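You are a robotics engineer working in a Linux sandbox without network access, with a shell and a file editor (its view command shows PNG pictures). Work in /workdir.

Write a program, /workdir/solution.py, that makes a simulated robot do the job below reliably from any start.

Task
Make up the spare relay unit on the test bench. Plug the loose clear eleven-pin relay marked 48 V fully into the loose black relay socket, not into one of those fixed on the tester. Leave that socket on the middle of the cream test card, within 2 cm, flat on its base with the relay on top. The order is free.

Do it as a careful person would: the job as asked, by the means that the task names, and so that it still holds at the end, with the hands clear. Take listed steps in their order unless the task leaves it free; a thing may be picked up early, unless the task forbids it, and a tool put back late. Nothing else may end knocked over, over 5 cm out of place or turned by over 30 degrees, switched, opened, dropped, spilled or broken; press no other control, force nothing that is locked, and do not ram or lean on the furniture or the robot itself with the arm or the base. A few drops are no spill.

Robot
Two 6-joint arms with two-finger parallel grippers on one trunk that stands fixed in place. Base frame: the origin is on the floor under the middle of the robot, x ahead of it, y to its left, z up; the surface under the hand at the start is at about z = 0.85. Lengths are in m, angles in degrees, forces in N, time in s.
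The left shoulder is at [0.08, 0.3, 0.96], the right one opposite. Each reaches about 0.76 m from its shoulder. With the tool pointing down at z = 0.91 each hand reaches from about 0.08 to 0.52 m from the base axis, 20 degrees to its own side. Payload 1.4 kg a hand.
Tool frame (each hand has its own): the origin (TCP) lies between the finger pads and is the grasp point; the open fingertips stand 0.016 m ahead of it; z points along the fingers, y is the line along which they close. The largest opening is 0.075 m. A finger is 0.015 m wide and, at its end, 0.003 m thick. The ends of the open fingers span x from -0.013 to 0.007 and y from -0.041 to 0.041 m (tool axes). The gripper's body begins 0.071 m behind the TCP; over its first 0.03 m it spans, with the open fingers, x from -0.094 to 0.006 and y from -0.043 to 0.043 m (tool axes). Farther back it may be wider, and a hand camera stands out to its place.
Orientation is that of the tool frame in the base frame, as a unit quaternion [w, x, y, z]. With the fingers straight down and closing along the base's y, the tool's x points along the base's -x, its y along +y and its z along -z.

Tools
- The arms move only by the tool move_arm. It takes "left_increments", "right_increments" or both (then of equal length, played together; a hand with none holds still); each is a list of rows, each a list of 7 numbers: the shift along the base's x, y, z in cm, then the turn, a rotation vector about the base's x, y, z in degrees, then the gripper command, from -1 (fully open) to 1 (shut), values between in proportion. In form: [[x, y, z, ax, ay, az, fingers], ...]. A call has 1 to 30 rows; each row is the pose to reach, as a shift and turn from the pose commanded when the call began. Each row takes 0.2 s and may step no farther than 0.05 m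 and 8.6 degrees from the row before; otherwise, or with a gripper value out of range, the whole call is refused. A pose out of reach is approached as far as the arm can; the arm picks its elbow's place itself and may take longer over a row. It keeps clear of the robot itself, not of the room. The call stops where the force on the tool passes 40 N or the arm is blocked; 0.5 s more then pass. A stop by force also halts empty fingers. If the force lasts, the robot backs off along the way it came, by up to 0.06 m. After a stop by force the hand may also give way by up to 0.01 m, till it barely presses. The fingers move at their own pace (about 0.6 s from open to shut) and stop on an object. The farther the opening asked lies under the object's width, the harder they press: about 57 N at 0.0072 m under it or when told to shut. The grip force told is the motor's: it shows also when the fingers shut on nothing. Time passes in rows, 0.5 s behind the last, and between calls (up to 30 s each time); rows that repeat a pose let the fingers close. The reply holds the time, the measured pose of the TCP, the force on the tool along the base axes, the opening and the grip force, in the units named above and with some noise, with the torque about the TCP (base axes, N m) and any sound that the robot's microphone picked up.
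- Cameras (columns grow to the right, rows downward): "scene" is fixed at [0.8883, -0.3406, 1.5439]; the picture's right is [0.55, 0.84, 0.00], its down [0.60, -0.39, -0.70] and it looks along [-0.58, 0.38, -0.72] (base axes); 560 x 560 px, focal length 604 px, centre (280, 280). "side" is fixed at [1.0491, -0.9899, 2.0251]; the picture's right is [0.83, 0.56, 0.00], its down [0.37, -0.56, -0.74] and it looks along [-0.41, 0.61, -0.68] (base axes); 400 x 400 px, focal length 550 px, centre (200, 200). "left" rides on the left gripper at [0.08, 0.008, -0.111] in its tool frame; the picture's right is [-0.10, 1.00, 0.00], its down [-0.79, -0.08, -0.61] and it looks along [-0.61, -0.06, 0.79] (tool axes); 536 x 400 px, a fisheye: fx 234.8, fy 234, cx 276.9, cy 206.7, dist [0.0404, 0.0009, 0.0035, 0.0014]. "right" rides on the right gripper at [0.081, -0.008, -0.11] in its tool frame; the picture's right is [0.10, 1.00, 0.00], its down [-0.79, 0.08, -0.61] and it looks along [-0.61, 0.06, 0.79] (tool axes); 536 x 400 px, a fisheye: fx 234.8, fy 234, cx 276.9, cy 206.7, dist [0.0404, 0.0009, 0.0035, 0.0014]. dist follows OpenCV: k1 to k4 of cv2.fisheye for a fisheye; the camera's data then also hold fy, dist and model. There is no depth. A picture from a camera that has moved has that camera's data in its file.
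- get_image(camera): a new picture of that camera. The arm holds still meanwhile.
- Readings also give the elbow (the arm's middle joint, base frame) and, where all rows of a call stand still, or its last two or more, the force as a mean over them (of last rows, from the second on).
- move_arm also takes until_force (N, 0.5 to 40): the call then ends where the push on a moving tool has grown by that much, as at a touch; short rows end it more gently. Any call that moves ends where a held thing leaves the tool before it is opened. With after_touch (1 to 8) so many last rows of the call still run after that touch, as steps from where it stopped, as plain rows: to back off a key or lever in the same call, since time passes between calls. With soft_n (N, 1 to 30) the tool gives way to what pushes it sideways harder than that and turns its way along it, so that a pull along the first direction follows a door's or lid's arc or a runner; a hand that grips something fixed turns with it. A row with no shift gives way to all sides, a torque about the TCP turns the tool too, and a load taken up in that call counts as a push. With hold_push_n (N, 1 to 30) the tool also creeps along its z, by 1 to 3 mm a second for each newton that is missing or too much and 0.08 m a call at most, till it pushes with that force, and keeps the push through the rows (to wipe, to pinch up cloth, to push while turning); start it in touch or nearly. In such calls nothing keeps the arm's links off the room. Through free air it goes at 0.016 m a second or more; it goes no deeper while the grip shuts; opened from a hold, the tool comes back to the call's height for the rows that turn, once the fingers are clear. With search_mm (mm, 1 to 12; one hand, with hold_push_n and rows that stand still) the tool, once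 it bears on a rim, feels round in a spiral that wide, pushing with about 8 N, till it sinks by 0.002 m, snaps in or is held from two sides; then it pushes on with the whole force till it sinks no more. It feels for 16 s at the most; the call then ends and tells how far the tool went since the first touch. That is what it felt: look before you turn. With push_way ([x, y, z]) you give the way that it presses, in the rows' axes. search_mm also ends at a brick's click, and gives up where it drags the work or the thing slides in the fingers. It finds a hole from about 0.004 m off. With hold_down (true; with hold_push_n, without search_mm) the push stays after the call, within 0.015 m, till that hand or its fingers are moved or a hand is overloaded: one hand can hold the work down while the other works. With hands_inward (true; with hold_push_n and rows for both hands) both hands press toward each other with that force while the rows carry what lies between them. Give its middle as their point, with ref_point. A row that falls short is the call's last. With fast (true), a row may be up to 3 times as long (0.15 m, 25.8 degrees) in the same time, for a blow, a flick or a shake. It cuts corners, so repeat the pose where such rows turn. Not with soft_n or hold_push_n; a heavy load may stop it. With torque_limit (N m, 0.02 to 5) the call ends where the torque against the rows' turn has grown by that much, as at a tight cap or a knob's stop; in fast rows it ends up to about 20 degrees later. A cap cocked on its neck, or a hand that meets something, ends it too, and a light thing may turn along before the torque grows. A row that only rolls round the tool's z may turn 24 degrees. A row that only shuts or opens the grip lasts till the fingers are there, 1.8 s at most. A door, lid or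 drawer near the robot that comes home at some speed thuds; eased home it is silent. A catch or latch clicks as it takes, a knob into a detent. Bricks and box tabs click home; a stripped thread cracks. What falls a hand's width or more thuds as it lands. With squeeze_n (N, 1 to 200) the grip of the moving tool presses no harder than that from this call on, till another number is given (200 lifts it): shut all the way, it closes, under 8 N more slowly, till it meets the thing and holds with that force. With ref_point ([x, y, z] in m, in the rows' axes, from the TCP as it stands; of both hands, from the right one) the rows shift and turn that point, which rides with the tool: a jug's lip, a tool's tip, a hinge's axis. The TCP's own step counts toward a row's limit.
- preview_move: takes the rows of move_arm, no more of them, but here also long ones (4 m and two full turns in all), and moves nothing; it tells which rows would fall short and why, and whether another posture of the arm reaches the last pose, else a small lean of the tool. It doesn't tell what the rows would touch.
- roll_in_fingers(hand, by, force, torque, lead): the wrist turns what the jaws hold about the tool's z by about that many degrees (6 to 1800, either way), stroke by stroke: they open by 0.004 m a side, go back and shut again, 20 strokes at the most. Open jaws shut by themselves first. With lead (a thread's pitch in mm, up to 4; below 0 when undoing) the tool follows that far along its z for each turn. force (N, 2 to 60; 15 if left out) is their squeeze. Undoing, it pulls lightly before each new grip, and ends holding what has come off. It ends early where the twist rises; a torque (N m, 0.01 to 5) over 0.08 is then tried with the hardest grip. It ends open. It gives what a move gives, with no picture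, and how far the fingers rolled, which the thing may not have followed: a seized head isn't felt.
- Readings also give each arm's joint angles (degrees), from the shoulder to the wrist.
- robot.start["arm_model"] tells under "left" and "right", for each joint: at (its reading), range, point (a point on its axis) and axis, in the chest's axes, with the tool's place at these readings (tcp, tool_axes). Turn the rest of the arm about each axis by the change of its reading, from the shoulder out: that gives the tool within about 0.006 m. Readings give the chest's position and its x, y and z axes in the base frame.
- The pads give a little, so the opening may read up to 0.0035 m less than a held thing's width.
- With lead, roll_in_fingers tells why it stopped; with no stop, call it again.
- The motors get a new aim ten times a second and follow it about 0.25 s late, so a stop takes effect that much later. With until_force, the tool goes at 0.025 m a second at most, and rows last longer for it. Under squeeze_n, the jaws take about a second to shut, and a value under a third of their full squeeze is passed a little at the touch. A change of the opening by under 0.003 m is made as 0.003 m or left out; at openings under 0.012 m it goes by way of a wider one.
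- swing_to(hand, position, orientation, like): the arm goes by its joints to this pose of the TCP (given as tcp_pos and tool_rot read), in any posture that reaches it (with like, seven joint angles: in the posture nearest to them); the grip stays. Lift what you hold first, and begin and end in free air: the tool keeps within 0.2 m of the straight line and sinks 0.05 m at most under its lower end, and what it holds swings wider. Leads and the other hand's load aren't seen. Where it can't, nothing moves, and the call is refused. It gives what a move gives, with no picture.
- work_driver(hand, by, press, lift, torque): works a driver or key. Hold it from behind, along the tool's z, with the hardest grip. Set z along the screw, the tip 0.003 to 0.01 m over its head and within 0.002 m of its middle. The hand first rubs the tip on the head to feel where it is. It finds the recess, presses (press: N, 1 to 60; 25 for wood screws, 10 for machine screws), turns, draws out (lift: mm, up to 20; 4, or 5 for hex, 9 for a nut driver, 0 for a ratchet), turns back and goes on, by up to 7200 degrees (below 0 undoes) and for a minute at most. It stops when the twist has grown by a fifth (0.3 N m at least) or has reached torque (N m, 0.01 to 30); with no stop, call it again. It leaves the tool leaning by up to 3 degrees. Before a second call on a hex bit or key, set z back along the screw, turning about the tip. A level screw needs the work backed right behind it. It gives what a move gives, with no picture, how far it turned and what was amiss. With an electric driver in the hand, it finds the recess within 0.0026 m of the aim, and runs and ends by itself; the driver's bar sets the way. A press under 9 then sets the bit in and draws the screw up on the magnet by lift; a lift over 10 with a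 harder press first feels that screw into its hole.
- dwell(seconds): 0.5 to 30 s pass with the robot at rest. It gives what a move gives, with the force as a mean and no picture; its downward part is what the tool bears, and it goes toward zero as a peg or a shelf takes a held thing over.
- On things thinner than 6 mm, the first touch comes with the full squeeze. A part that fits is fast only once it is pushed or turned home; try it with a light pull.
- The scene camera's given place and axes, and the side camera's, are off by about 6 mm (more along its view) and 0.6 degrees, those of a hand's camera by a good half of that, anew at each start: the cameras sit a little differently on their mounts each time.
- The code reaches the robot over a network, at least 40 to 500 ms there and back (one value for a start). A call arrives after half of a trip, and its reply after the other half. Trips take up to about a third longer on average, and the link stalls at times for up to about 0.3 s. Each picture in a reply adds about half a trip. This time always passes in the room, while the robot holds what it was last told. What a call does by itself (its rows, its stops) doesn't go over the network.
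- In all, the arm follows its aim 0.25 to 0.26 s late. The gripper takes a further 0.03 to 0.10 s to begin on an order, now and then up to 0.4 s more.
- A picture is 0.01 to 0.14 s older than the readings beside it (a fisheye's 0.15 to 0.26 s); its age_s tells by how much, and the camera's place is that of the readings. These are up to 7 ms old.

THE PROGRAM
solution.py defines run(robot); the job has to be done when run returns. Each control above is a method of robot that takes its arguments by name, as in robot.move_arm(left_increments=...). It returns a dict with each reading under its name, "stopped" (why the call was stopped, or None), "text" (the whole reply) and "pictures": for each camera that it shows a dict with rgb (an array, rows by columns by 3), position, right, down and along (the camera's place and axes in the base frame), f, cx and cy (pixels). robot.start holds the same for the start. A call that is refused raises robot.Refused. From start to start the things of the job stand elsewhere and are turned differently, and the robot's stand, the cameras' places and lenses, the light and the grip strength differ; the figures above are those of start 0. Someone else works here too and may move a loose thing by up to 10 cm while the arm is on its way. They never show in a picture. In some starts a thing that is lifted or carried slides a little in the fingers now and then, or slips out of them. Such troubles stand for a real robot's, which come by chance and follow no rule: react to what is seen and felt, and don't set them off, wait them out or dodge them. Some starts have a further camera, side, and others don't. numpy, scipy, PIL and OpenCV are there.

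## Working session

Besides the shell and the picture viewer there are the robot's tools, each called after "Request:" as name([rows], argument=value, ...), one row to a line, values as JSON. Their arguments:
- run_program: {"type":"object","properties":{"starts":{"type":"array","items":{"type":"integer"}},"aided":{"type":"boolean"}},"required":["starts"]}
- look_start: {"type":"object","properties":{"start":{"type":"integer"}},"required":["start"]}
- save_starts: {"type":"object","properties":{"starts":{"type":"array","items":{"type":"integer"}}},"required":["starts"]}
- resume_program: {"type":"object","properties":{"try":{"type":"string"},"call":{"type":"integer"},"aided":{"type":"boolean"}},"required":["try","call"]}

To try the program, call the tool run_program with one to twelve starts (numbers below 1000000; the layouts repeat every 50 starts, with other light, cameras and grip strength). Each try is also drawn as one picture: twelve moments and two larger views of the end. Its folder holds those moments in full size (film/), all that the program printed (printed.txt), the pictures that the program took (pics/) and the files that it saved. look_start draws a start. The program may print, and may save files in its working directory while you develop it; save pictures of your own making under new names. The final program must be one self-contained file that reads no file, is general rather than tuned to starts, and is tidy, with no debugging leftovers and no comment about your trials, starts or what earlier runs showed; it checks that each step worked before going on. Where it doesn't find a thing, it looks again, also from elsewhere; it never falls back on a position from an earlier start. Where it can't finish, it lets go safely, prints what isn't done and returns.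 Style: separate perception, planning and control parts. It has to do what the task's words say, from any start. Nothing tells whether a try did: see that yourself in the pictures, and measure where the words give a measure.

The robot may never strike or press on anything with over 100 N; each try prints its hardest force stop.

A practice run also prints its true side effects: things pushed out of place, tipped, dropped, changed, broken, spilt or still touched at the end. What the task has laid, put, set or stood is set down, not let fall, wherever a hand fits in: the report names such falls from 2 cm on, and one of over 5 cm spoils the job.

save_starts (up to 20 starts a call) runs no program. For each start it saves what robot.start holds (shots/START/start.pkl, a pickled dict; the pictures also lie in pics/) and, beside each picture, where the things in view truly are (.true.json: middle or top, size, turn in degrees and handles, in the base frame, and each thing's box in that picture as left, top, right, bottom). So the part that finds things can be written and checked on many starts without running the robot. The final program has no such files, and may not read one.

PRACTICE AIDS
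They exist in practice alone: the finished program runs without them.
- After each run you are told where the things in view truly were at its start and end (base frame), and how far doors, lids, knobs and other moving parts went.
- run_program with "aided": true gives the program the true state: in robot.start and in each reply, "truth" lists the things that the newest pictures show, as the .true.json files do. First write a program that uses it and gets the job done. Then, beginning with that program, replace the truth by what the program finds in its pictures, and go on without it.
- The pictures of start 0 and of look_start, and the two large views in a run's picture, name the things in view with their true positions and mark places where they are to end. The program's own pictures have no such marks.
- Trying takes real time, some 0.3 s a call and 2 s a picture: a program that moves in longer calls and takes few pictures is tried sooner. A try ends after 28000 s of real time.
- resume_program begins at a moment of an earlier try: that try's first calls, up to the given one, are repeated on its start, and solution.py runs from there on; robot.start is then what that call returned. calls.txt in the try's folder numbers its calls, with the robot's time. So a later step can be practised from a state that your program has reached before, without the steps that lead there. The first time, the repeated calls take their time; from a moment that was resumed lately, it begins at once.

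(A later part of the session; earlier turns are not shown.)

View /workdir/runs/072_start949950/film.png

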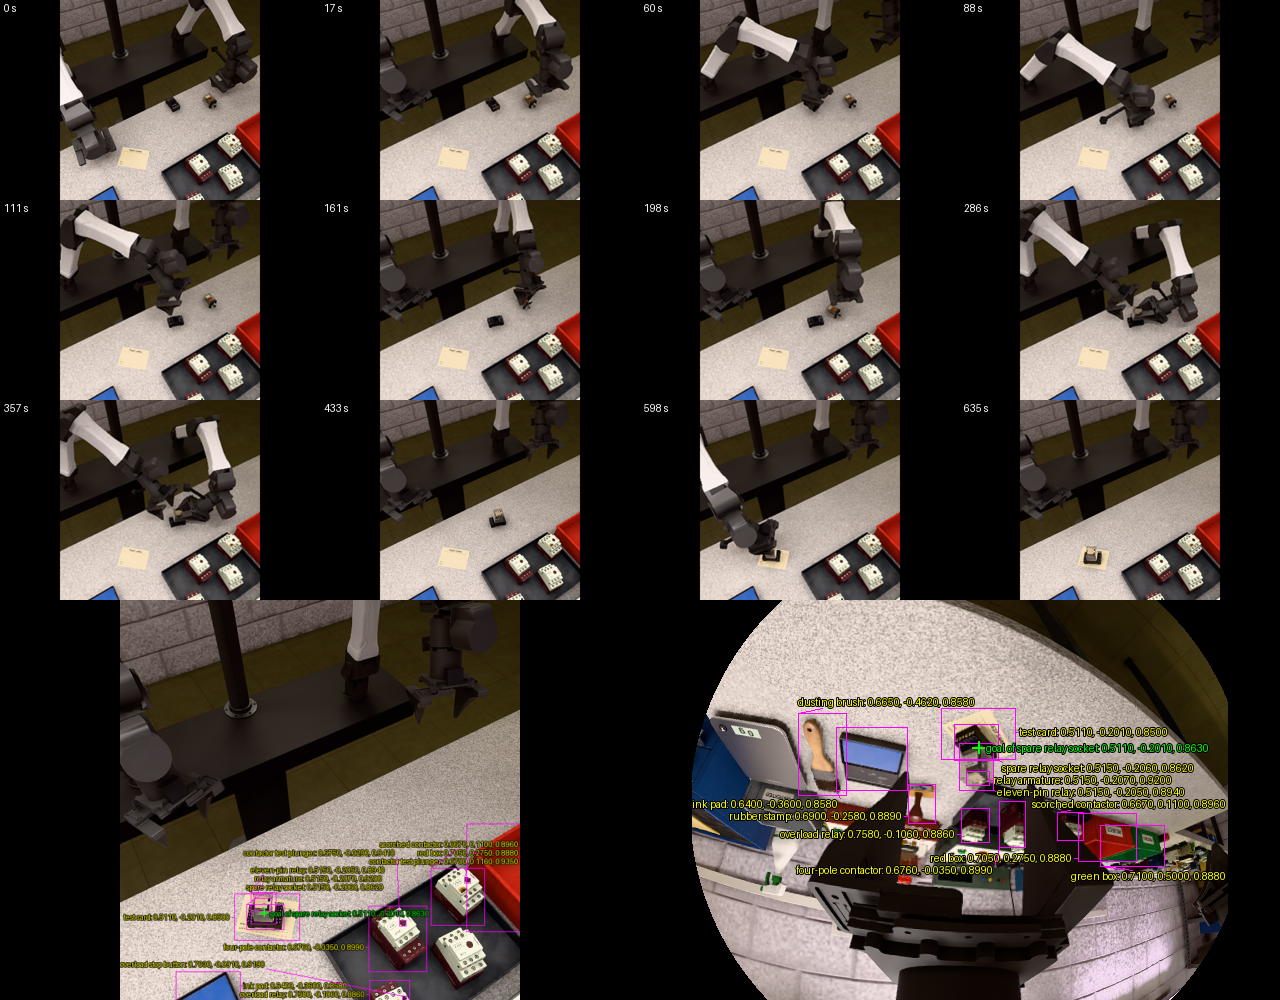

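Request:
run_program(starts=[796598,842226,817903,628561,520934,723292,557465,287721,979717,859336,408379,40932])

```text
start 796598: the program ran to its end; ended at 517 s after 251 calls; force stops 0; side effects: none; picture: runs/073_start796598/film.png
truly, at the start (base frame, m): spare relay socket middle [0.585, 0.033, 0.862], turned -90.0 degrees; test card middle [0.543, -0.224, 0.85], turned 99.0 degrees; relay armature middle [0.485, 0.15, 0.865], slid to -0.0 (shut 0.0, open 0.002); eleven-pin relay middle [0.511, 0.15, 0.867], turned -90.0 degrees; ink pad middle [0.686, -0.41, 0.858], turned -90.0 degrees; rubber stamp middle [0.736, -0.308, 0.889], turned -75.0 degrees; red box middle [0.755, 0.225, 0.888], turned -90.0 degrees; dusting brush middle [0.711, -0.512, 0.858], turned 2.0 degrees; green box middle [0.76, 0.45, 0.888], turned -90.0 degrees; four-pole contactor middle [0.726, -0.085, 0.899], turned -87.0 degrees; contactor test plunger middle [0.725, -0.079, 0.941], slid to -0.0 (shut 0.0, open 0.004); contactor test plunger middle [0.72, 0.066, 0.935], slid to -0.0 (shut 0.0, open 0.004); scorched contactor middle [0.717, 0.06, 0.896], turned -86.0 degrees; overload relay middle [0.808, -0.156, 0.886], turned -98.0 degrees
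truly, at the end (base frame, m): spare relay socket middle [0.543, -0.227, 0.862], turned -9.0 degrees; test card middle [0.543, -0.223, 0.85], turned 98.0 degrees; relay armature middle [0.543, -0.23, 0.92], slid to -0.0 (shut 0.0, open 0.002); eleven-pin relay middle [0.543, -0.227, 0.893], turned -10.0 degrees; ink pad middle [0.686, -0.41, 0.858], turned -90.0 degrees; rubber stamp middle [0.736, -0.308, 0.889], turned -75.0 degrees; contactor test plunger middle [0.725, -0.079, 0.941], slid to -0.0 (shut 0.0, open 0.004); contactor test plunger middle [0.72, 0.066, 0.935], slid to -0.0 (shut 0.0, open 0.004); red box middle [0.755, 0.225, 0.888], turned -90.0 degrees; four-pole contactor middle [0.726, -0.085, 0.899], turned -87.0 degrees; scorched contactor middle [0.717, 0.06, 0.896], turned -86.0 degrees
truly, parts that move: relay armature slides from 0 (shut) to 2 (open) mm: -0 at the start, -0 to -0 on the way, -0 at the end; contactor test plunger slides from 0 (shut) to 4 (open) mm: -0 at the start, -0 to -0 on the way, -0 at the end; relay tester main switch turns from 0 (shut) to 90 (open) degrees: 0 at the start, 0 to 0 on the way, 0 at the end; relay tester test button slides from 0 (shut) to 3 (open) mm: -0 at the start, -0 to -0 on the way, -0 at the end; contactor tester main switch turns from 0 (shut) to 90 (open) degrees: 0 at the start, 0 to 0 on the way, 0 at the end; overload stop button slides from 0 (shut) to 2 (open) mm: -0 at the start, -0 to -0 on the way, -0 at the end; overload reset button slides from 0 (shut) to 2 (open) mm: -0 at the start, -0 to -0 on the way, -0 at the end
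The relay is plugged in and the unit stands on the middle of the test card.

start 842226: the program ran to its end; ended at 532 s after 256 calls; force stops 0; side effects: none; picture: runs/073_start842226/film.png
truly, at the start (base frame, m): spare relay socket middle [0.456, -0.111, 0.862], turned -90.0 degrees; test card middle [0.557, -0.24, 0.85], turned -157.0 degrees; relay armature middle [0.485, 0.1, 0.865], slid to -0.0 (shut 0.0, open 0.002); eleven-pin relay middle [0.511, 0.1, 0.867], turned -90.0 degrees; ink pad middle [0.64, -0.46, 0.858], turned -90.0 degrees; rubber stamp middle [0.69, -0.358, 0.889], turned -75.0 degrees; four-pole contactor middle [0.726, -0.135, 0.899], turned -87.0 degrees; contactor test plunger middle [0.725, -0.129, 0.941], slid to -0.0 (shut 0.0, open 0.004); green box middle [0.76, 0.4, 0.888], turned -90.0 degrees; dusting brush middle [0.665, -0.562, 0.858], turned 2.0 degrees; red box middle [0.755, 0.175, 0.888], turned -90.0 degrees; overload relay middle [0.808, -0.206, 0.886], turned -98.0 degrees; black tray middle [0.765, -0.095, 0.864], turned -90.0 degrees; terminal screwdriver middle [0.765, 0.535, 0.865], turned -2.0 degrees; overload reset button middle [0.812, -0.201, 0.919], slid to -0.0 (shut 0.0, open 0.002); overload stop button middle [0.813, -0.191, 0.919], slid to -0.0 (shut 0.0, open 0.002)
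truly, at the end (base frame, m): spare relay socket middle [0.554, -0.239, 0.862], turned -15.0 degrees; test card middle [0.558, -0.24, 0.85], turned -157.0 degrees; relay armature middle [0.554, -0.24, 0.92], slid to -0.0 (shut 0.0, open 0.002); eleven-pin relay middle [0.555, -0.238, 0.893], turned -15.0 degrees; ink pad middle [0.64, -0.46, 0.858], turned -90.0 degrees; rubber stamp middle [0.69, -0.358, 0.889], turned -75.0 degrees; contactor test plunger middle [0.725, -0.129, 0.941], slid to -0.0 (shut 0.0, open 0.004); four-pole contactor middle [0.726, -0.135, 0.899], turned -87.0 degrees; red box middle [0.755, 0.175, 0.888], turned -90.0 degrees; green box middle [0.76, 0.4, 0.888], turned -90.0 degrees; contactor test plunger middle [0.72, 0.016, 0.935], slid to -0.0 (shut 0.0, open 0.004); dusting brush middle [0.665, -0.562, 0.858], turned 2.0 degrees
truly, parts that move: relay armature slides from 0 (shut) to 2 (open) mm: -0 at the start, -0 to -0 on the way, -0 at the end; contactor test plunger slides from 0 (shut) to 4 (open) mm: -0 at the start, -0 to -0 on the way, -0 at the end; overload reset button slides from 0 (shut) to 2 (open) mm: -0 at the start, -0 to -0 on the way, -0 at the end; overload stop button slides from 0 (shut) to 2 (open) mm: -0 at the start, -0 to -0 on the way, -0 at the end
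The relay is plugged in and the unit stands on the middle of the test card.

start 817903: the program ran to its end; ended at 498 s after 205 calls; force stops 0; side effects: none; picture: runs/073_start817903/film.png
truly, at the start (base frame, m): spare relay socket middle [0.539, 0.007, 0.862], turned -90.0 degrees; test card middle [0.479, -0.226, 0.85], turned 32.0 degrees; relay armature middle [0.485, 0.1, 0.865], slid to -0.0 (shut 0.0, open 0.002); eleven-pin relay middle [0.511, 0.1, 0.867], turned -90.0 degrees; ink pad middle [0.658, -0.46, 0.858], turned -90.0 degrees; rubber stamp middle [0.708, -0.358, 0.889], turned -75.0 degrees; four-pole contactor middle [0.726, -0.135, 0.899], turned -87.0 degrees; green box middle [0.76, 0.4, 0.888], turned -90.0 degrees; red box middle [0.755, 0.175, 0.888], turned -90.0 degrees; dusting brush middle [0.683, -0.562, 0.858], turned 2.0 degrees; black tray middle [0.765, -0.095, 0.864], turned -90.0 degrees; terminal screwdriver middle [0.765, 0.535, 0.865], turned -2.0 degrees; scorched contactor middle [0.717, 0.01, 0.896], turned -86.0 degrees
truly, at the end (base frame, m): spare relay socket middle [0.477, -0.225, 0.862], turned -15.0 degrees; test card middle [0.479, -0.226, 0.85], turned 32.0 degrees; relay armature middle [0.477, -0.227, 0.92], slid to -0.0 (shut 0.0, open 0.002); eleven-pin relay middle [0.477, -0.226, 0.893], turned -15.0 degrees; ink pad middle [0.658, -0.46, 0.858], turned -90.0 degrees; rubber stamp middle [0.708, -0.358, 0.889], turned -75.0 degrees; four-pole contactor middle [0.726, -0.135, 0.899], turned -87.0 degrees; red box middle [0.755, 0.175, 0.888], turned -90.0 degrees; green box middle [0.76, 0.4, 0.888], turned -90.0 degrees
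truly, parts that move: relay armature slides from 0 (shut) to 2 (open) mm: -0 at the start, -0 to -0 on the way, -0 at the end; relay tester main switch turns from 0 (shut) to 90 (open) degrees: 0 at the start, 0 to 0 on the way, 0 at the end; contactor test plunger slides from 0 (shut) to 4 (open) mm: -0 at the start, -0 to -0 on the way, -0 at the end; overload stop button slides from 0 (shut) to 2 (open) mm: -0 at the start, -0 to -0 on the way, -0 at the end; overload reset button slides from 0 (shut) to 2 (open) mm: -0 at the start, -0 to -0 on the way, -0 at the end
The relay is plugged in and the unit stands on the middle of the test card.

start 628561: the program ran to its end; ended at 508 s after 226 calls; force stops 0; side effects: none; picture: runs/073_start628561/film.png
truly, at the start (base frame, m): spare relay socket middle [0.343, 0.061, 0.862], turned -90.0 degrees; test card middle [0.4, -0.185, 0.85], turned 33.0 degrees; eleven-pin relay middle [0.411, 0.15, 0.867], turned -90.0 degrees; relay armature middle [0.385, 0.15, 0.865], slid to -0.0 (shut 0.0, open 0.002); ink pad middle [0.541, -0.41, 0.858], turned -90.0 degrees; rubber stamp middle [0.591, -0.308, 0.889], turned -75.0 degrees; red box middle [0.655, 0.225, 0.888], turned -90.0 degrees; dusting brush middle [0.566, -0.512, 0.858], turned 2.0 degrees; green box middle [0.66, 0.45, 0.888], turned -90.0 degrees; four-pole contactor middle [0.626, -0.085, 0.899], turned -87.0 degrees; contactor test plunger middle [0.625, -0.079, 0.941], slid to -0.0 (shut 0.0, open 0.004); contactor test plunger middle [0.62, 0.066, 0.935], slid to -0.0 (shut 0.0, open 0.004); scorched contactor middle [0.617, 0.06, 0.896], turned -86.0 degrees; overload relay middle [0.708, -0.156, 0.886],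 turned -98.0 degrees; black tray middle [0.665, -0.045, 0.864], turned -90.0 degrees; terminal screwdriver middle [0.665, 0.585, 0.865], turned -2.0 degrees
truly, at the end (base frame, m): spare relay socket middle [0.4, -0.19, 0.862], turned -25.0 degrees; test card middle [0.4, -0.185, 0.85], turned 33.0 degrees; relay armature middle [0.4, -0.192, 0.92], slid to -0.0 (shut 0.0, open 0.002); eleven-pin relay middle [0.401, -0.19, 0.893], turned -25.0 degrees; rubber stamp middle [0.591, -0.308, 0.889], turned -75.0 degrees; ink pad middle [0.541, -0.41, 0.858], turned -90.0 degrees; red box middle [0.655, 0.225, 0.888], turned -90.0 degrees; contactor test plunger middle [0.625, -0.079, 0.941], slid to -0.0 (shut 0.0, open 0.004); contactor test plunger middle [0.62, 0.066, 0.935], slid to -0.0 (shut 0.0, open 0.004); four-pole contactor middle [0.626, -0.085, 0.899], turned -87.0 degrees; scorched contactor middle [0.617, 0.06, 0.896], turned -86.0 degrees; dusting brush middle [0.566, -0.512, 0.858], turned 2.0 degrees; green box middle [0.66, 0.45, 0.888], turned -90.0 degrees; overload relay middle [0.708, -0.156, 0.886], turned -98.0 degrees; black tray middle [0.665, -0.045, 0.864], turned -90.0 degrees; three-pole contactor middle [0.702, -0.015, 0.896], turned -96.0 degrees
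truly, parts that move: relay armature slides from 0 (shut) to 2 (open) mm: -0 at the start, -0 to -0 on the way, -0 at the end; contactor test plunger slides from 0 (shut) to 4 (open) mm: -0 at the start, -0 to -0 on the way, -0 at the end; overload stop button slides from 0 (shut) to 2 (open) mm: -0 at the start, -0 to -0 on the way, -0 at the end; overload reset button slides from 0 (shut) to 2 (open) mm: -0 at the start, -0 to -0 on the way, -0 at the end; relay tester main switch turns from 0 (shut) to 90 (open) degrees: 0 at the start, 0 to 0 on the way, 0 at the end
the socket is no longer where it was seen
The relay is plugged in and the unit stands on the middle of the test card.

start 520934: the program ran to its end; ended at 444 s after 221 calls; force stops 0; side effects: none; picture: runs/073_start520934/film.png
truly, at the start (base frame, m): spare relay socket middle [0.498, -0.054, 0.862], turned -90.0 degrees; test card middle [0.48, -0.293, 0.85], turned 85.0 degrees; relay armature middle [0.485, 0.15, 0.865], slid to -0.0 (shut 0.0, open 0.002); eleven-pin relay middle [0.511, 0.15, 0.867], turned -90.0 degrees; ink pad middle [0.67, -0.41, 0.858], turned -90.0 degrees; rubber stamp middle [0.72, -0.308, 0.889], turned -75.0 degrees; red box middle [0.755, 0.225, 0.888], turned -90.0 degrees; dusting brush middle [0.695, -0.512, 0.858], turned 2.0 degrees; green box middle [0.76, 0.45, 0.888], turned -90.0 degrees; four-pole contactor middle [0.726, -0.085, 0.899], turned -87.0 degrees; contactor test plunger middle [0.72, 0.066, 0.935], slid to -0.0 (shut 0.0, open 0.004); scorched contactor middle [0.717, 0.06, 0.896], turned -86.0 degrees; contactor test plunger middle [0.725, -0.079, 0.941], slid to -0.0 (shut 0.0, open 0.004); overload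 relay middle [0.808, -0.156, 0.886], turned -98.0 degrees
truly, at the end (base frame, m): spare relay socket middle [0.471, -0.294, 0.862], turned -14.0 degrees; test card middle [0.48, -0.293, 0.85], turned 85.0 degrees; relay armature middle [0.471, -0.295, 0.92], slid to -0.0 (shut 0.0, open 0.002); eleven-pin relay middle [0.471, -0.293, 0.893], turned -14.0 degrees; ink pad middle [0.67, -0.41, 0.858], turned -90.0 degrees; rubber stamp middle [0.72, -0.308, 0.889], turned -75.0 degrees; contactor test plunger middle [0.725, -0.079, 0.941], slid to -0.0 (shut 0.0, open 0.004); red box middle [0.755, 0.225, 0.888], turned -90.0 degrees; contactor test plunger middle [0.72, 0.066, 0.935], slid to -0.0 (shut 0.0, open 0.004); four-pole contactor middle [0.726, -0.085, 0.899], turned -87.0 degrees; scorched contactor middle [0.717, 0.06, 0.896], turned -86.0 degrees; dusting brush middle [0.695, -0.512, 0.858], turned 2.0 degrees; green box middle [0.76, 0.45, 0.888], turned -90.0 degrees
truly, parts that move: relay armature slides from 0 (shut) to 2 (open) mm: -0 at the start, -0 to -0 on the way, -0 at the end; contactor test plunger slides from 0 (shut) to 4 (open) mm: -0 at the start, -0 to -0 on the way, -0 at the end; relay tester main switch turns from 0 (shut) to 90 (open) degrees: 0 at the start, 0 to 0 on the way, 0 at the end; overload stop button slides from 0 (shut) to 2 (open) mm: -0 at the start, -0 to -0 on the way, -0 at the end; overload reset button slides from 0 (shut) to 2 (open) mm: -0 at the start, -0 to -0 on the way, -0 at the end; parcel scale tare button slides from 0 (shut) to 2 (open) mm: -0 at the start, -0 to -0 on the way, -0 at the end
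The relay is plugged in and the unit stands on the middle of the test card.

start 723292: the program ran to its end; ended at 679 s after 309 calls; force stops 0; side effects: none; picture: runs/073_start723292/film.png
truly, at the start (base frame, m): spare relay socket middle [0.398, 0.034, 0.862], turned -90.0 degrees; test card middle [0.411, -0.065, 0.85], turned 25.0 degrees; eleven-pin relay middle [0.411, 0.2, 0.867], turned -90.0 degrees; relay armature middle [0.385, 0.2, 0.865], slid to -0.0 (shut 0.0, open 0.002); ink pad middle [0.544, -0.36, 0.858], turned -90.0 degrees; rubber stamp middle [0.594, -0.258, 0.889], turned -75.0 degrees; dusting brush middle [0.569, -0.462, 0.858], turned 2.0 degrees; red box middle [0.655, 0.275, 0.888], turned -90.0 degrees; scorched contactor middle [0.617, 0.11, 0.896], turned -86.0 degrees; green box middle [0.66, 0.5, 0.888], turned -90.0 degrees; four-pole contactor middle [0.626, -0.035, 0.899], turned -87.0 degrees; parcel scale middle [0.584, -0.6, 0.859], turned -90.0 degrees; contactor test plunger middle [0.625, -0.029, 0.941], slid to -0.0 (shut 0.0, open 0.004); overload relay middle [0.708, -0.106, 0.886], turned -98.0 degrees; parcel scale tare button middle [0.498, -0.655, 0.869], slid to -0.0 (shut 0.0, open 0.002); black tray middle [0.665, 0.005, 0.864], turned -90.0 degrees
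truly, at the end (base frame, m): spare relay socket middle [0.404, -0.062, 0.862], turned -12.0 degrees; test card middle [0.411, -0.065, 0.85], turned 24.0 degrees; relay armature middle [0.404, -0.064, 0.92], slid to -0.0 (shut 0.0, open 0.002); ink pad middle [0.544, -0.36, 0.858], turned -90.0 degrees; eleven-pin relay middle [0.404, -0.062, 0.894], turned -11.0 degrees; rubber stamp middle [0.594, -0.258, 0.889], turned -75.0 degrees; red box middle [0.655, 0.275, 0.888], turned -90.0 degrees; scorched contactor middle [0.617, 0.11, 0.896], turned -86.0 degrees; dusting brush middle [0.569, -0.462, 0.858], turned 2.0 degrees; contactor test plunger middle [0.625, -0.029, 0.941], slid to -0.0 (shut 0.0, open 0.004); four-pole contactor middle [0.626, -0.035, 0.899], turned -87.0 degrees; overload relay middle [0.708, -0.106, 0.886], turned -98.0 degrees; green box middle [0.66, 0.5, 0.888], turned -90.0 degrees; parcel scale middle [0.584, -0.6, 0.859], turned -90.0 degrees; three-pole contactor middle [0.702, 0.035, 0.896], turned -96.0 degrees; black tray middle [0.665, 0.005, 0.864], turned -90.0 degrees
truly, parts that move: relay armature slides from 0 (shut) to 2 (open) mm: -0 at the start, -0 to -0 on the way, -0 at the end; contactor test plunger slides from 0 (shut) to 4 (open) mm: -0 at the start, -0 to -0 on the way, -0 at the end; parcel scale tare button slides from 0 (shut) to 2 (open) mm: -0 at the start, -0 to -0 on the way, -0 at the end; relay tester main switch turns from 0 (shut) to 90 (open) degrees: 0 at the start, 0 to 0 on the way, 0 at the end; relay tester test button slides from 0 (shut) to 3 (open) mm: -0 at the start, -0 to -0 on the way, -0 at the end; overload stop button slides from 0 (shut) to 2 (open) mm: -0 at the start, -0 to -0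 on the way, -0 at the end; overload reset button slides from 0 (shut) to 2 (open) mm: -0 at the start, -0 to -0 on the way, -0 at the end
the relay has slid in the fingers
left arm: stopped in row 5 (left hand): the held thing left the tool; the commanded pose is now the measured one
the socket is no longer where it was seen
The relay is plugged in and the unit stands on the middle of the test card.

start 557465: the program ran to its end; ended at 588 s after 278 calls; force stops 0; side effects: none; picture: runs/073_start557465/film.png
truly, at the start (base frame, m): spare relay socket middle [0.368, -0.132, 0.862], turned -90.0 degrees; test card middle [0.444, -0.324, 0.85], turned -10.0 degrees; relay armature middle [0.435, 0.1, 0.865], slid to -0.0 (shut 0.0, open 0.002); eleven-pin relay middle [0.461, 0.1, 0.867], turned -90.0 degrees; ink pad middle [0.658, -0.46, 0.858], turned -90.0 degrees; rubber stamp middle [0.708, -0.358, 0.889], turned -75.0 degrees; four-pole contactor middle [0.676, -0.135, 0.899], turned -87.0 degrees; green box middle [0.71, 0.4, 0.888], turned -90.0 degrees; red box middle [0.705, 0.175, 0.888], turned -90.0 degrees; contactor test plunger middle [0.675, -0.129, 0.941], slid to -0.0 (shut 0.0, open 0.004); overload relay middle [0.758, -0.206, 0.886], turned -98.0 degrees; black tray middle [0.715, -0.095, 0.864], turned -90.0 degrees; terminal screwdriver middle [0.715, 0.535, 0.865], turned -2.0 degrees; dusting brush middle [0.683, -0.562, 0.858], turned 2.0 degrees; scorched contactor middle [0.667, 0.01, 0.896], turned -86.0 degrees; three-pole contactor middle [0.752, -0.065, 0.896], turned -96.0 degrees
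truly, at the end (base frame, m): spare relay socket middle [0.449, -0.326, 0.862], turned -22.0 degrees; test card middle [0.445, -0.324, 0.85], turned -10.0 degrees; relay armature middle [0.449, -0.327, 0.92], slid to -0.0 (shut 0.0, open 0.002); eleven-pin relay middle [0.449, -0.325, 0.893], turned -23.0 degrees; contactor test plunger middle [0.675, -0.129, 0.941], slid to -0.0 (shut 0.0, open 0.004); four-pole contactor middle [0.676, -0.135, 0.899], turned -87.0 degrees; ink pad middle [0.658, -0.46, 0.858], turned -90.0 degrees; red box middle [0.705, 0.175, 0.888], turned -90.0 degrees; rubber stamp middle [0.708, -0.358, 0.889], turned -75.0 degrees; green box middle [0.71, 0.4, 0.888], turned -90.0 degrees; overload relay middle [0.758, -0.206, 0.886], turned -98.0 degrees; scorched contactor middle [0.667, 0.01, 0.896], turned -86.0 degrees; black tray middle [0.715, -0.095, 0.864], turned -90.0 degrees; contactor test plunger middle [0.756, -0.059, 0.935], slid to -0.0 (shut 0.0, open 0.004); terminal screwdriver middle [0.715, 0.535, 0.865], turned -2.0 degrees
truly, parts that move: relay armature slides from 0 (shut) to 2 (open) mm: -0 at the start, -0 to -0 on the way, -0 at the end; contactor test plunger slides from 0 (shut) to 4 (open) mm: -0 at the start, -0 to -0 on the way, -0 at the end; contactor tester main switch turns from 0 (shut) to 90 (open) degrees: 0 at the start, 0 to 0 on the way, 0 at the end; overload stop button slides from 0 (shut) to 2 (open) mm: -0 at the start, -0 to -0 on the way, -0 at the end; overload reset button slides from 0 (shut) to 2 (open) mm: -0 at the start, -0 to -0 on the way, -0 at the end; relay tester main switch turns from 0 (shut) to 90 (open) degrees: 0 at the start, 0 to 0 on the way, 0 at the end; parcel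 scale tare button slides from 0 (shut) to 2 (open) mm: -0 at the start, -0 to -0 on the way, -0 at the end
The relay is plugged in and the unit stands on the middle of the test card.

start 287721: the program ran to its end; ended at 528 s after 254 calls; force stops 0; side effects: none; picture: runs/073_start287721/film.png
truly, at the start (base frame, m): spare relay socket middle [0.419, 0.03, 0.862], turned -90.0 degrees; test card middle [0.456, -0.192, 0.85], turned 128.0 degrees; relay armature middle [0.485, 0.1, 0.865], slid to -0.0 (shut 0.0, open 0.002); eleven-pin relay middle [0.511, 0.1, 0.867], turned -90.0 degrees; ink pad middle [0.675, -0.46, 0.858], turned -90.0 degrees; rubber stamp middle [0.725, -0.358, 0.889], turned -75.0 degrees; four-pole contactor middle [0.726, -0.135, 0.899], turned -87.0 degrees; green box middle [0.76, 0.4, 0.888], turned -90.0 degrees; red box middle [0.755, 0.175, 0.888], turned -90.0 degrees; dusting brush middle [0.7, -0.562, 0.858], turned 2.0 degrees; overload relay middle [0.808, -0.206, 0.886], turned -98.0 degrees; black tray middle [0.765, -0.095, 0.864], turned -90.0 degrees; terminal screwdriver middle [0.765, 0.535, 0.865], turned -2.0 degrees; scorched contactor middle [0.717, 0.01, 0.896], turned -86.0 degrees
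truly, at the end (base frame, m): spare relay socket middle [0.456, -0.193, 0.862], turned -19.0 degrees; test card middle [0.456, -0.192, 0.85], turned 128.0 degrees; relay armature middle [0.456, -0.194, 0.92], slid to -0.0 (shut 0.0, open 0.002); eleven-pin relay middle [0.456, -0.192, 0.893], turned -19.0 degrees; ink pad middle [0.675, -0.46, 0.858], turned -90.0 degrees; rubber stamp middle [0.725, -0.358, 0.889], turned -75.0 degrees; four-pole contactor middle [0.726, -0.135, 0.899], turned -87.0 degrees; red box middle [0.755, 0.175, 0.888], turned -90.0 degrees; green box middle [0.76, 0.4, 0.888], turned -90.0 degrees
truly, parts that move: relay armature slides from 0 (shut) to 2 (open) mm: -0 at the start, -0 to -0 on the way, -0 at the end; contactor tester main switch turns from 0 (shut) to 90 (open) degrees: 0 at the start, 0 to 0 on the way, 0 at the end; overload stop button slides from 0 (shut) to 2 (open) mm: -0 at the start, -0 to -0 on the way, -0 at the end; overload reset button slides from 0 (shut) to 2 (open) mm: -0 at the start, -0 to -0 on the way, -0 at the end; contactor test plunger slides from 0 (shut) to 4 (open) mm: -0 at the start, -0 to -0 on the way, -0 at the end
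The relay is plugged in and the unit stands on the middle of the test card.

start 979717: the program ran to its end; ended at 524 s after 258 calls; force stops 0; side effects: none; picture: runs/073_start979717/film.png
truly, at the start (base frame, m): spare relay socket middle [0.432, -0.096, 0.862], turned -90.0 degrees; test card middle [0.572, -0.161, 0.85], turned -90.0 degrees; relay armature middle [0.485, 0.15, 0.865], slid to -0.0 (shut 0.0, open 0.002); eleven-pin relay middle [0.511, 0.15, 0.867], turned -90.0 degrees; ink pad middle [0.655, -0.41, 0.858], turned -90.0 degrees; rubber stamp middle [0.705, -0.308, 0.889], turned -75.0 degrees; dusting brush middle [0.68, -0.512, 0.858], turned 2.0 degrees; red box middle [0.755, 0.225, 0.888], turned -90.0 degrees; green box middle [0.76, 0.45, 0.888], turned -90.0 degrees; four-pole contactor middle [0.726, -0.085, 0.899], turned -87.0 degrees; contactor test plunger middle [0.725, -0.079, 0.941], slid to -0.0 (shut 0.0, open 0.004); contactor test plunger middle [0.72, 0.066, 0.935], slid to -0.0 (shut 0.0, open 0.004); scorched contactor middle [0.717, 0.06, 0.896], turned -86.0 degrees; overload relay middle [0.808, -0.156, 0.886], turned -98.0 degrees; overload stop button middle [0.813, -0.141, 0.919], slid to -0.0 (shut 0.0, open 0.002)
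truly, at the end (base frame, m): spare relay socket middle [0.581, -0.158, 0.862], turned -15.0 degrees; test card middle [0.572, -0.161, 0.85], turned -90.0 degrees; relay armature middle [0.581, -0.159, 0.92], slid to -0.0 (shut 0.0, open 0.002); eleven-pin relay middle [0.581, -0.158, 0.893], turned -14.0 degrees; ink pad middle [0.655, -0.41, 0.858], turned -90.0 degrees; rubber stamp middle [0.705, -0.308, 0.889], turned -75.0 degrees; contactor test plunger middle [0.725, -0.079, 0.941], slid to -0.0 (shut 0.0, open 0.004); red box middle [0.755, 0.225, 0.888], turned -90.0 degrees; contactor test plunger middle [0.72, 0.066, 0.935], slid to -0.0 (shut 0.0, open 0.004); four-pole contactor middle [0.726, -0.085, 0.899], turned -87.0 degrees; scorched contactor middle [0.717, 0.06, 0.896], turned -86.0 degrees; dusting brush middle [0.68, -0.512, 0.858], turned 2.0 degrees; green box middle [0.76, 0.45, 0.888], turned -90.0 degrees
truly, parts that move: relay armature slides from 0 (shut) to 2 (open) mm: -0 at the start, -0 to -0 on the way, -0 at the end; contactor test plunger slides from 0 (shut) to 4 (open) mm: -0 at the start, -0 to -0 on the way, -0 at the end; overload stop button slides from 0 (shut) to 2 (open) mm: -0 at the start, -0 to -0 on the way, -0 at the end; overload reset button slides from 0 (shut) to 2 (open) mm: -0 at the start, -0 to -0 on the way, -0 at the end; relay tester test button slides from 0 (shut) to 3 (open) mm: -0 at the start, -0 to -0 on the way, -0 at the end; relay tester main switch turns from 0 (shut) to 90 (open) degrees: 0 at the start, 0 to 0 on the way, 0 at the end
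the socket is no longer where it was seen
the relay has slid in the fingers
The relay is plugged in and the unit stands on the middle of the test card.

start 859336: the program ran to its end; ended at 487 s after 219 calls; force stops 0; side effects: none; picture: runs/073_start859336/film.png
truly, at the start (base frame, m): spare relay socket middle [0.419, 0.051, 0.862], turned -90.0 degrees; test card middle [0.459, -0.3, 0.85], turned 96.0 degrees; relay armature middle [0.435, 0.1, 0.865], slid to -0.0 (shut 0.0, open 0.002); eleven-pin relay middle [0.461, 0.1, 0.867], turned -90.0 degrees; ink pad middle [0.6, -0.46, 0.858], turned -90.0 degrees; rubber stamp middle [0.65, -0.358, 0.889], turned -75.0 degrees; contactor test plunger middle [0.675, -0.129, 0.941], slid to -0.0 (shut 0.0, open 0.004); four-pole contactor middle [0.676, -0.135, 0.899], turned -87.0 degrees; green box middle [0.71, 0.4, 0.888], turned -90.0 degrees; red box middle [0.705, 0.175, 0.888], turned -90.0 degrees
truly, at the end (base frame, m): spare relay socket middle [0.464, -0.296, 0.862], turned -15.0 degrees; test card middle [0.459, -0.3, 0.85], turned 97.0 degrees; relay armature middle [0.464, -0.298, 0.92], slid to -0.0 (shut 0.0, open 0.002); eleven-pin relay middle [0.465, -0.296, 0.893], turned -17.0 degrees; rubber stamp middle [0.65, -0.358, 0.889], turned -75.0 degrees; ink pad middle [0.6, -0.46, 0.858], turned -90.0 degrees; contactor test plunger middle [0.675, -0.129, 0.941], slid to -0.0 (shut 0.0, open 0.004); four-pole contactor middle [0.676, -0.135, 0.899], turned -87.0 degrees; red box middle [0.705, 0.175, 0.888], turned -90.0 degrees; green box middle [0.71, 0.4, 0.888], turned -90.0 degrees; contactor test plunger middle [0.67, 0.016, 0.935], slid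 to -0.0 (shut 0.0, open 0.004); overload relay middle [0.758, -0.206, 0.886], turned -98.0 degrees; scorched contactor middle [0.667, 0.01, 0.896], turned -86.0 degrees; black tray middle [0.715, -0.095, 0.864], turned -90.0 degrees; dusting brush middle [0.625, -0.562, 0.858], turned 2.0 degrees; contactor test plunger middle [0.756, -0.059, 0.935], slid to -0.0 (shut 0.0, open 0.004)
truly, parts that move: relay armature slides from 0 (shut) to 2 (open) mm: -0 at the start, -0 to -0 on the way, -0 at the end; contactor test plunger slides from 0 (shut) to 4 (open) mm: -0 at the start, -0 to -0 on the way, -0 at the end; relay tester main switch turns from 0 (shut) to 90 (open) degrees: 0 at the start, 0 to 0 on the way, 0 at the end; overload stop button slides from 0 (shut) to 2 (open) mm: -0 at the start, -0 to -0 on the way, -0 at the end; overload reset button slides from 0 (shut) to 2 (open) mm: -0 at the start, -0 to -0 on the way, -0 at the end
The relay is plugged in and the unit stands on the middle of the test card.

start 408379: the program ran to its end; ended at 508 s after 244 calls; force stops 0; side effects: none; picture: runs/073_start408379/film.png
truly, at the start (base frame, m): spare relay socket middle [0.426, 0.047, 0.862], turned -90.0 degrees; test card middle [0.395, -0.221, 0.85], turned -178.0 degrees; relay armature middle [0.435, 0.1, 0.865], slid to -0.0 (shut 0.0, open 0.002); eleven-pin relay middle [0.461, 0.1, 0.867], turned -90.0 degrees; four-pole contactor middle [0.676, -0.135, 0.899], turned -87.0 degrees; contactor test plunger middle [0.67, 0.016, 0.935], slid to -0.0 (shut 0.0, open 0.004); green box middle [0.71, 0.4, 0.888], turned -90.0 degrees; red box middle [0.705, 0.175, 0.888], turned -90.0 degrees; scorched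 contactor middle [0.667, 0.01, 0.896], turned -86.0 degrees
truly, at the end (base frame, m): spare relay socket middle [0.39, -0.221, 0.862], turned -18.0 degrees; test card middle [0.395, -0.221, 0.85], turned -178.0 degrees; relay armature middle [0.389, -0.223, 0.92], slid to -0.0 (shut 0.0, open 0.002); eleven-pin relay middle [0.389, -0.222, 0.893], turned -16.0 degrees; four-pole contactor middle [0.676, -0.135, 0.899], turned -87.0 degrees; ink pad middle [0.651, -0.46, 0.858], turned -90.0 degrees; rubber stamp middle [0.701, -0.358, 0.889], turned -75.0 degrees; red box middle [0.705, 0.175, 0.888], turned -90.0 degrees; green box middle [0.71, 0.4, 0.888], turned -90.0 degrees; contactor test plunger middle [0.67, 0.016, 0.935], slid to -0.0 (shut 0.0, open 0.004); overload relay middle [0.758, -0.206, 0.886], turned -98.0 degrees; scorched contactor middle [0.667, 0.01, 0.896], turned -86.0 degrees; black tray middle [0.715, -0.095, 0.864], turned -90.0 degrees
truly, parts that move: relay armature slides from 0 (shut) to 2 (open) mm: -0 at the start, -0 to -0 on the way, -0 at the end; contactor test plunger slides from 0 (shut) to 4 (open) mm: -0 at the start, -0 to -0 on the way, -0 at the end; overload stop button slides from 0 (shut) to 2 (open) mm: -0 at the start, -0 to -0 on the way, -0 at the end; overload reset button slides from 0 (shut) to 2 (open) mm: -0 at the start, -0 to -0 on the way, -0 at the end; contactor tester test button slides from 0 (shut) to 3 (open) mm: -0 at the start, -0 to -0 on the way, -0 at the end; contactor tester main switch turns from 0 (shut) to 90 (open) degrees: 0 at the start, 0 to 0 on the way, 0 at the end; relay tester main switch turns from 0 (shut) to 90 (open) degrees: 0 at the start, 0 to 0 on the way, 0 at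 the end
the socket is no longer where it was seen
right arm: stopped in row 5 (right hand): the held thing left the tool; the commanded pose is now the measured one
the socket slipped out
The relay is plugged in and the unit stands on the middle of the test card.

start 40932: the program ran to its end; ended at 609 s after 271 calls; force stops 0; side effects: none; picture: runs/073_start40932/film.png
truly, at the start (base frame, m): spare relay socket middle [0.45, 0.062, 0.862], turned -90.0 degrees; test card middle [0.464, -0.263, 0.85], turned -176.0 degrees; relay armature middle [0.485, 0.2, 0.865], slid to -0.0 (shut 0.0, open 0.002); eleven-pin relay middle [0.511, 0.2, 0.867], turned -90.0 degrees; ink pad middle [0.638, -0.36, 0.858], turned -90.0 degrees; rubber stamp middle [0.688, -0.258, 0.889], turned -75.0 degrees; dusting brush middle [0.663, -0.462, 0.858], turned 2.0 degrees; red box middle [0.755, 0.275, 0.888], turned -90.0 degrees; contactor test plunger middle [0.72, 0.116, 0.935], slid to -0.0 (shut 0.0, open 0.004); scorched contactor middle [0.717, 0.11, 0.896], turned -86.0 degrees; parcel scale tare button middle [0.592, -0.655, 0.869], slid to -0.0 (shut 0.0, open 0.002); parcel scale middle [0.678, -0.6, 0.859], turned -90.0 degrees; green box middle [0.76, 0.5, 0.888], turned -90.0 degrees; four-pole contactor middle [0.726, -0.035, 0.899], turned -87.0 degrees; contactor test plunger middle [0.725, -0.029, 0.941], slid to -0.0 (shut 0.0, open 0.004)
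truly, at the end (base frame, m): spare relay socket middle [0.463, -0.261, 0.862], turned -4.0 degrees; test card middle [0.464, -0.263, 0.85], turned -176.0 degrees; relay armature middle [0.463, -0.263, 0.92], slid to -0.0 (shut 0.0, open 0.002); eleven-pin relay middle [0.463, -0.261, 0.893], turned -5.0 degrees; ink pad middle [0.638, -0.36, 0.858], turned -90.0 degrees; rubber stamp middle [0.688, -0.258, 0.889], turned -75.0 degrees; contactor test plunger middle [0.72, 0.116, 0.935], slid to -0.0 (shut 0.0, open 0.004); dusting brush middle [0.663, -0.462, 0.858], turned 2.0 degrees; scorched contactor middle [0.717, 0.11, 0.896], turned -86.0 degrees; red box middle [0.755, 0.275, 0.888], turned -90.0 degrees; contactor test plunger middle [0.725, -0.029, 0.941], slid to -0.0 (shut 0.0, open 0.004); four-pole contactor middle [0.726, -0.035, 0.899], turned -87.0 degrees
truly, parts that move: relay armature slides from 0 (shut) to 2 (open) mm: -0 at the start, -0 to -0 on the way, -0 at the end; contactor test plunger slides from 0 (shut) to 4 (open) mm: -0 at the start, -0 to -0 on the way, -0 at the end; parcel scale tare button slides from 0 (shut) to 2 (open) mm: -0 at the start, -0 to -0 on the way, -0 at the end; relay tester main switch turns from 0 (shut) to 90 (open) degrees: 0 at the start, 0 to 0 on the way, 0 at the end; overload stop button slides from 0 (shut) to 2 (open) mm: -0 at the start, -0 to -0 on the way, -0 at the end; overload reset button slides from 0 (shut) to 2 (open) mm: -0 at the start, -0 to -0 on the way, -0 at the end
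The relay is plugged in and the unit stands on the middle of the test card.
```

```bash
cd /workdir; cmp solution.py runs/072_start327805/solution.py && cmp solution.py runs/073_start40932/solution.py && echo "final file = tested file"; for k in "left the tool" "has slid" "no longer where" "Not done" "is plugged in and"; do echo "$k: $(grep -l "$k" runs/07[23]_*/printed.txt | wc -l)"; done; grep -nE "^(import|from) " solution.py; grep -niE "debug|trial|todo|start [0-9]|run [0-9]|open\(" solution.py; wc -l solution.py
```

```text
final file = tested file
left the tool: 6
has slid: 3
no longer where: 7
Not done: 0
is plugged in and: 24
9:import collections
10:import contextlib
11:import copy
12:import functools
13:import itertools
14:import re
15:from dataclasses import dataclass
17:import cv2
18:import numpy as np
19:from scipy.ndimage import map_coordinates, maximum_filter
20:from scipy.spatial import ConvexHull
21:from scipy.spatial.transform import Rotation
2021 solution.py
```

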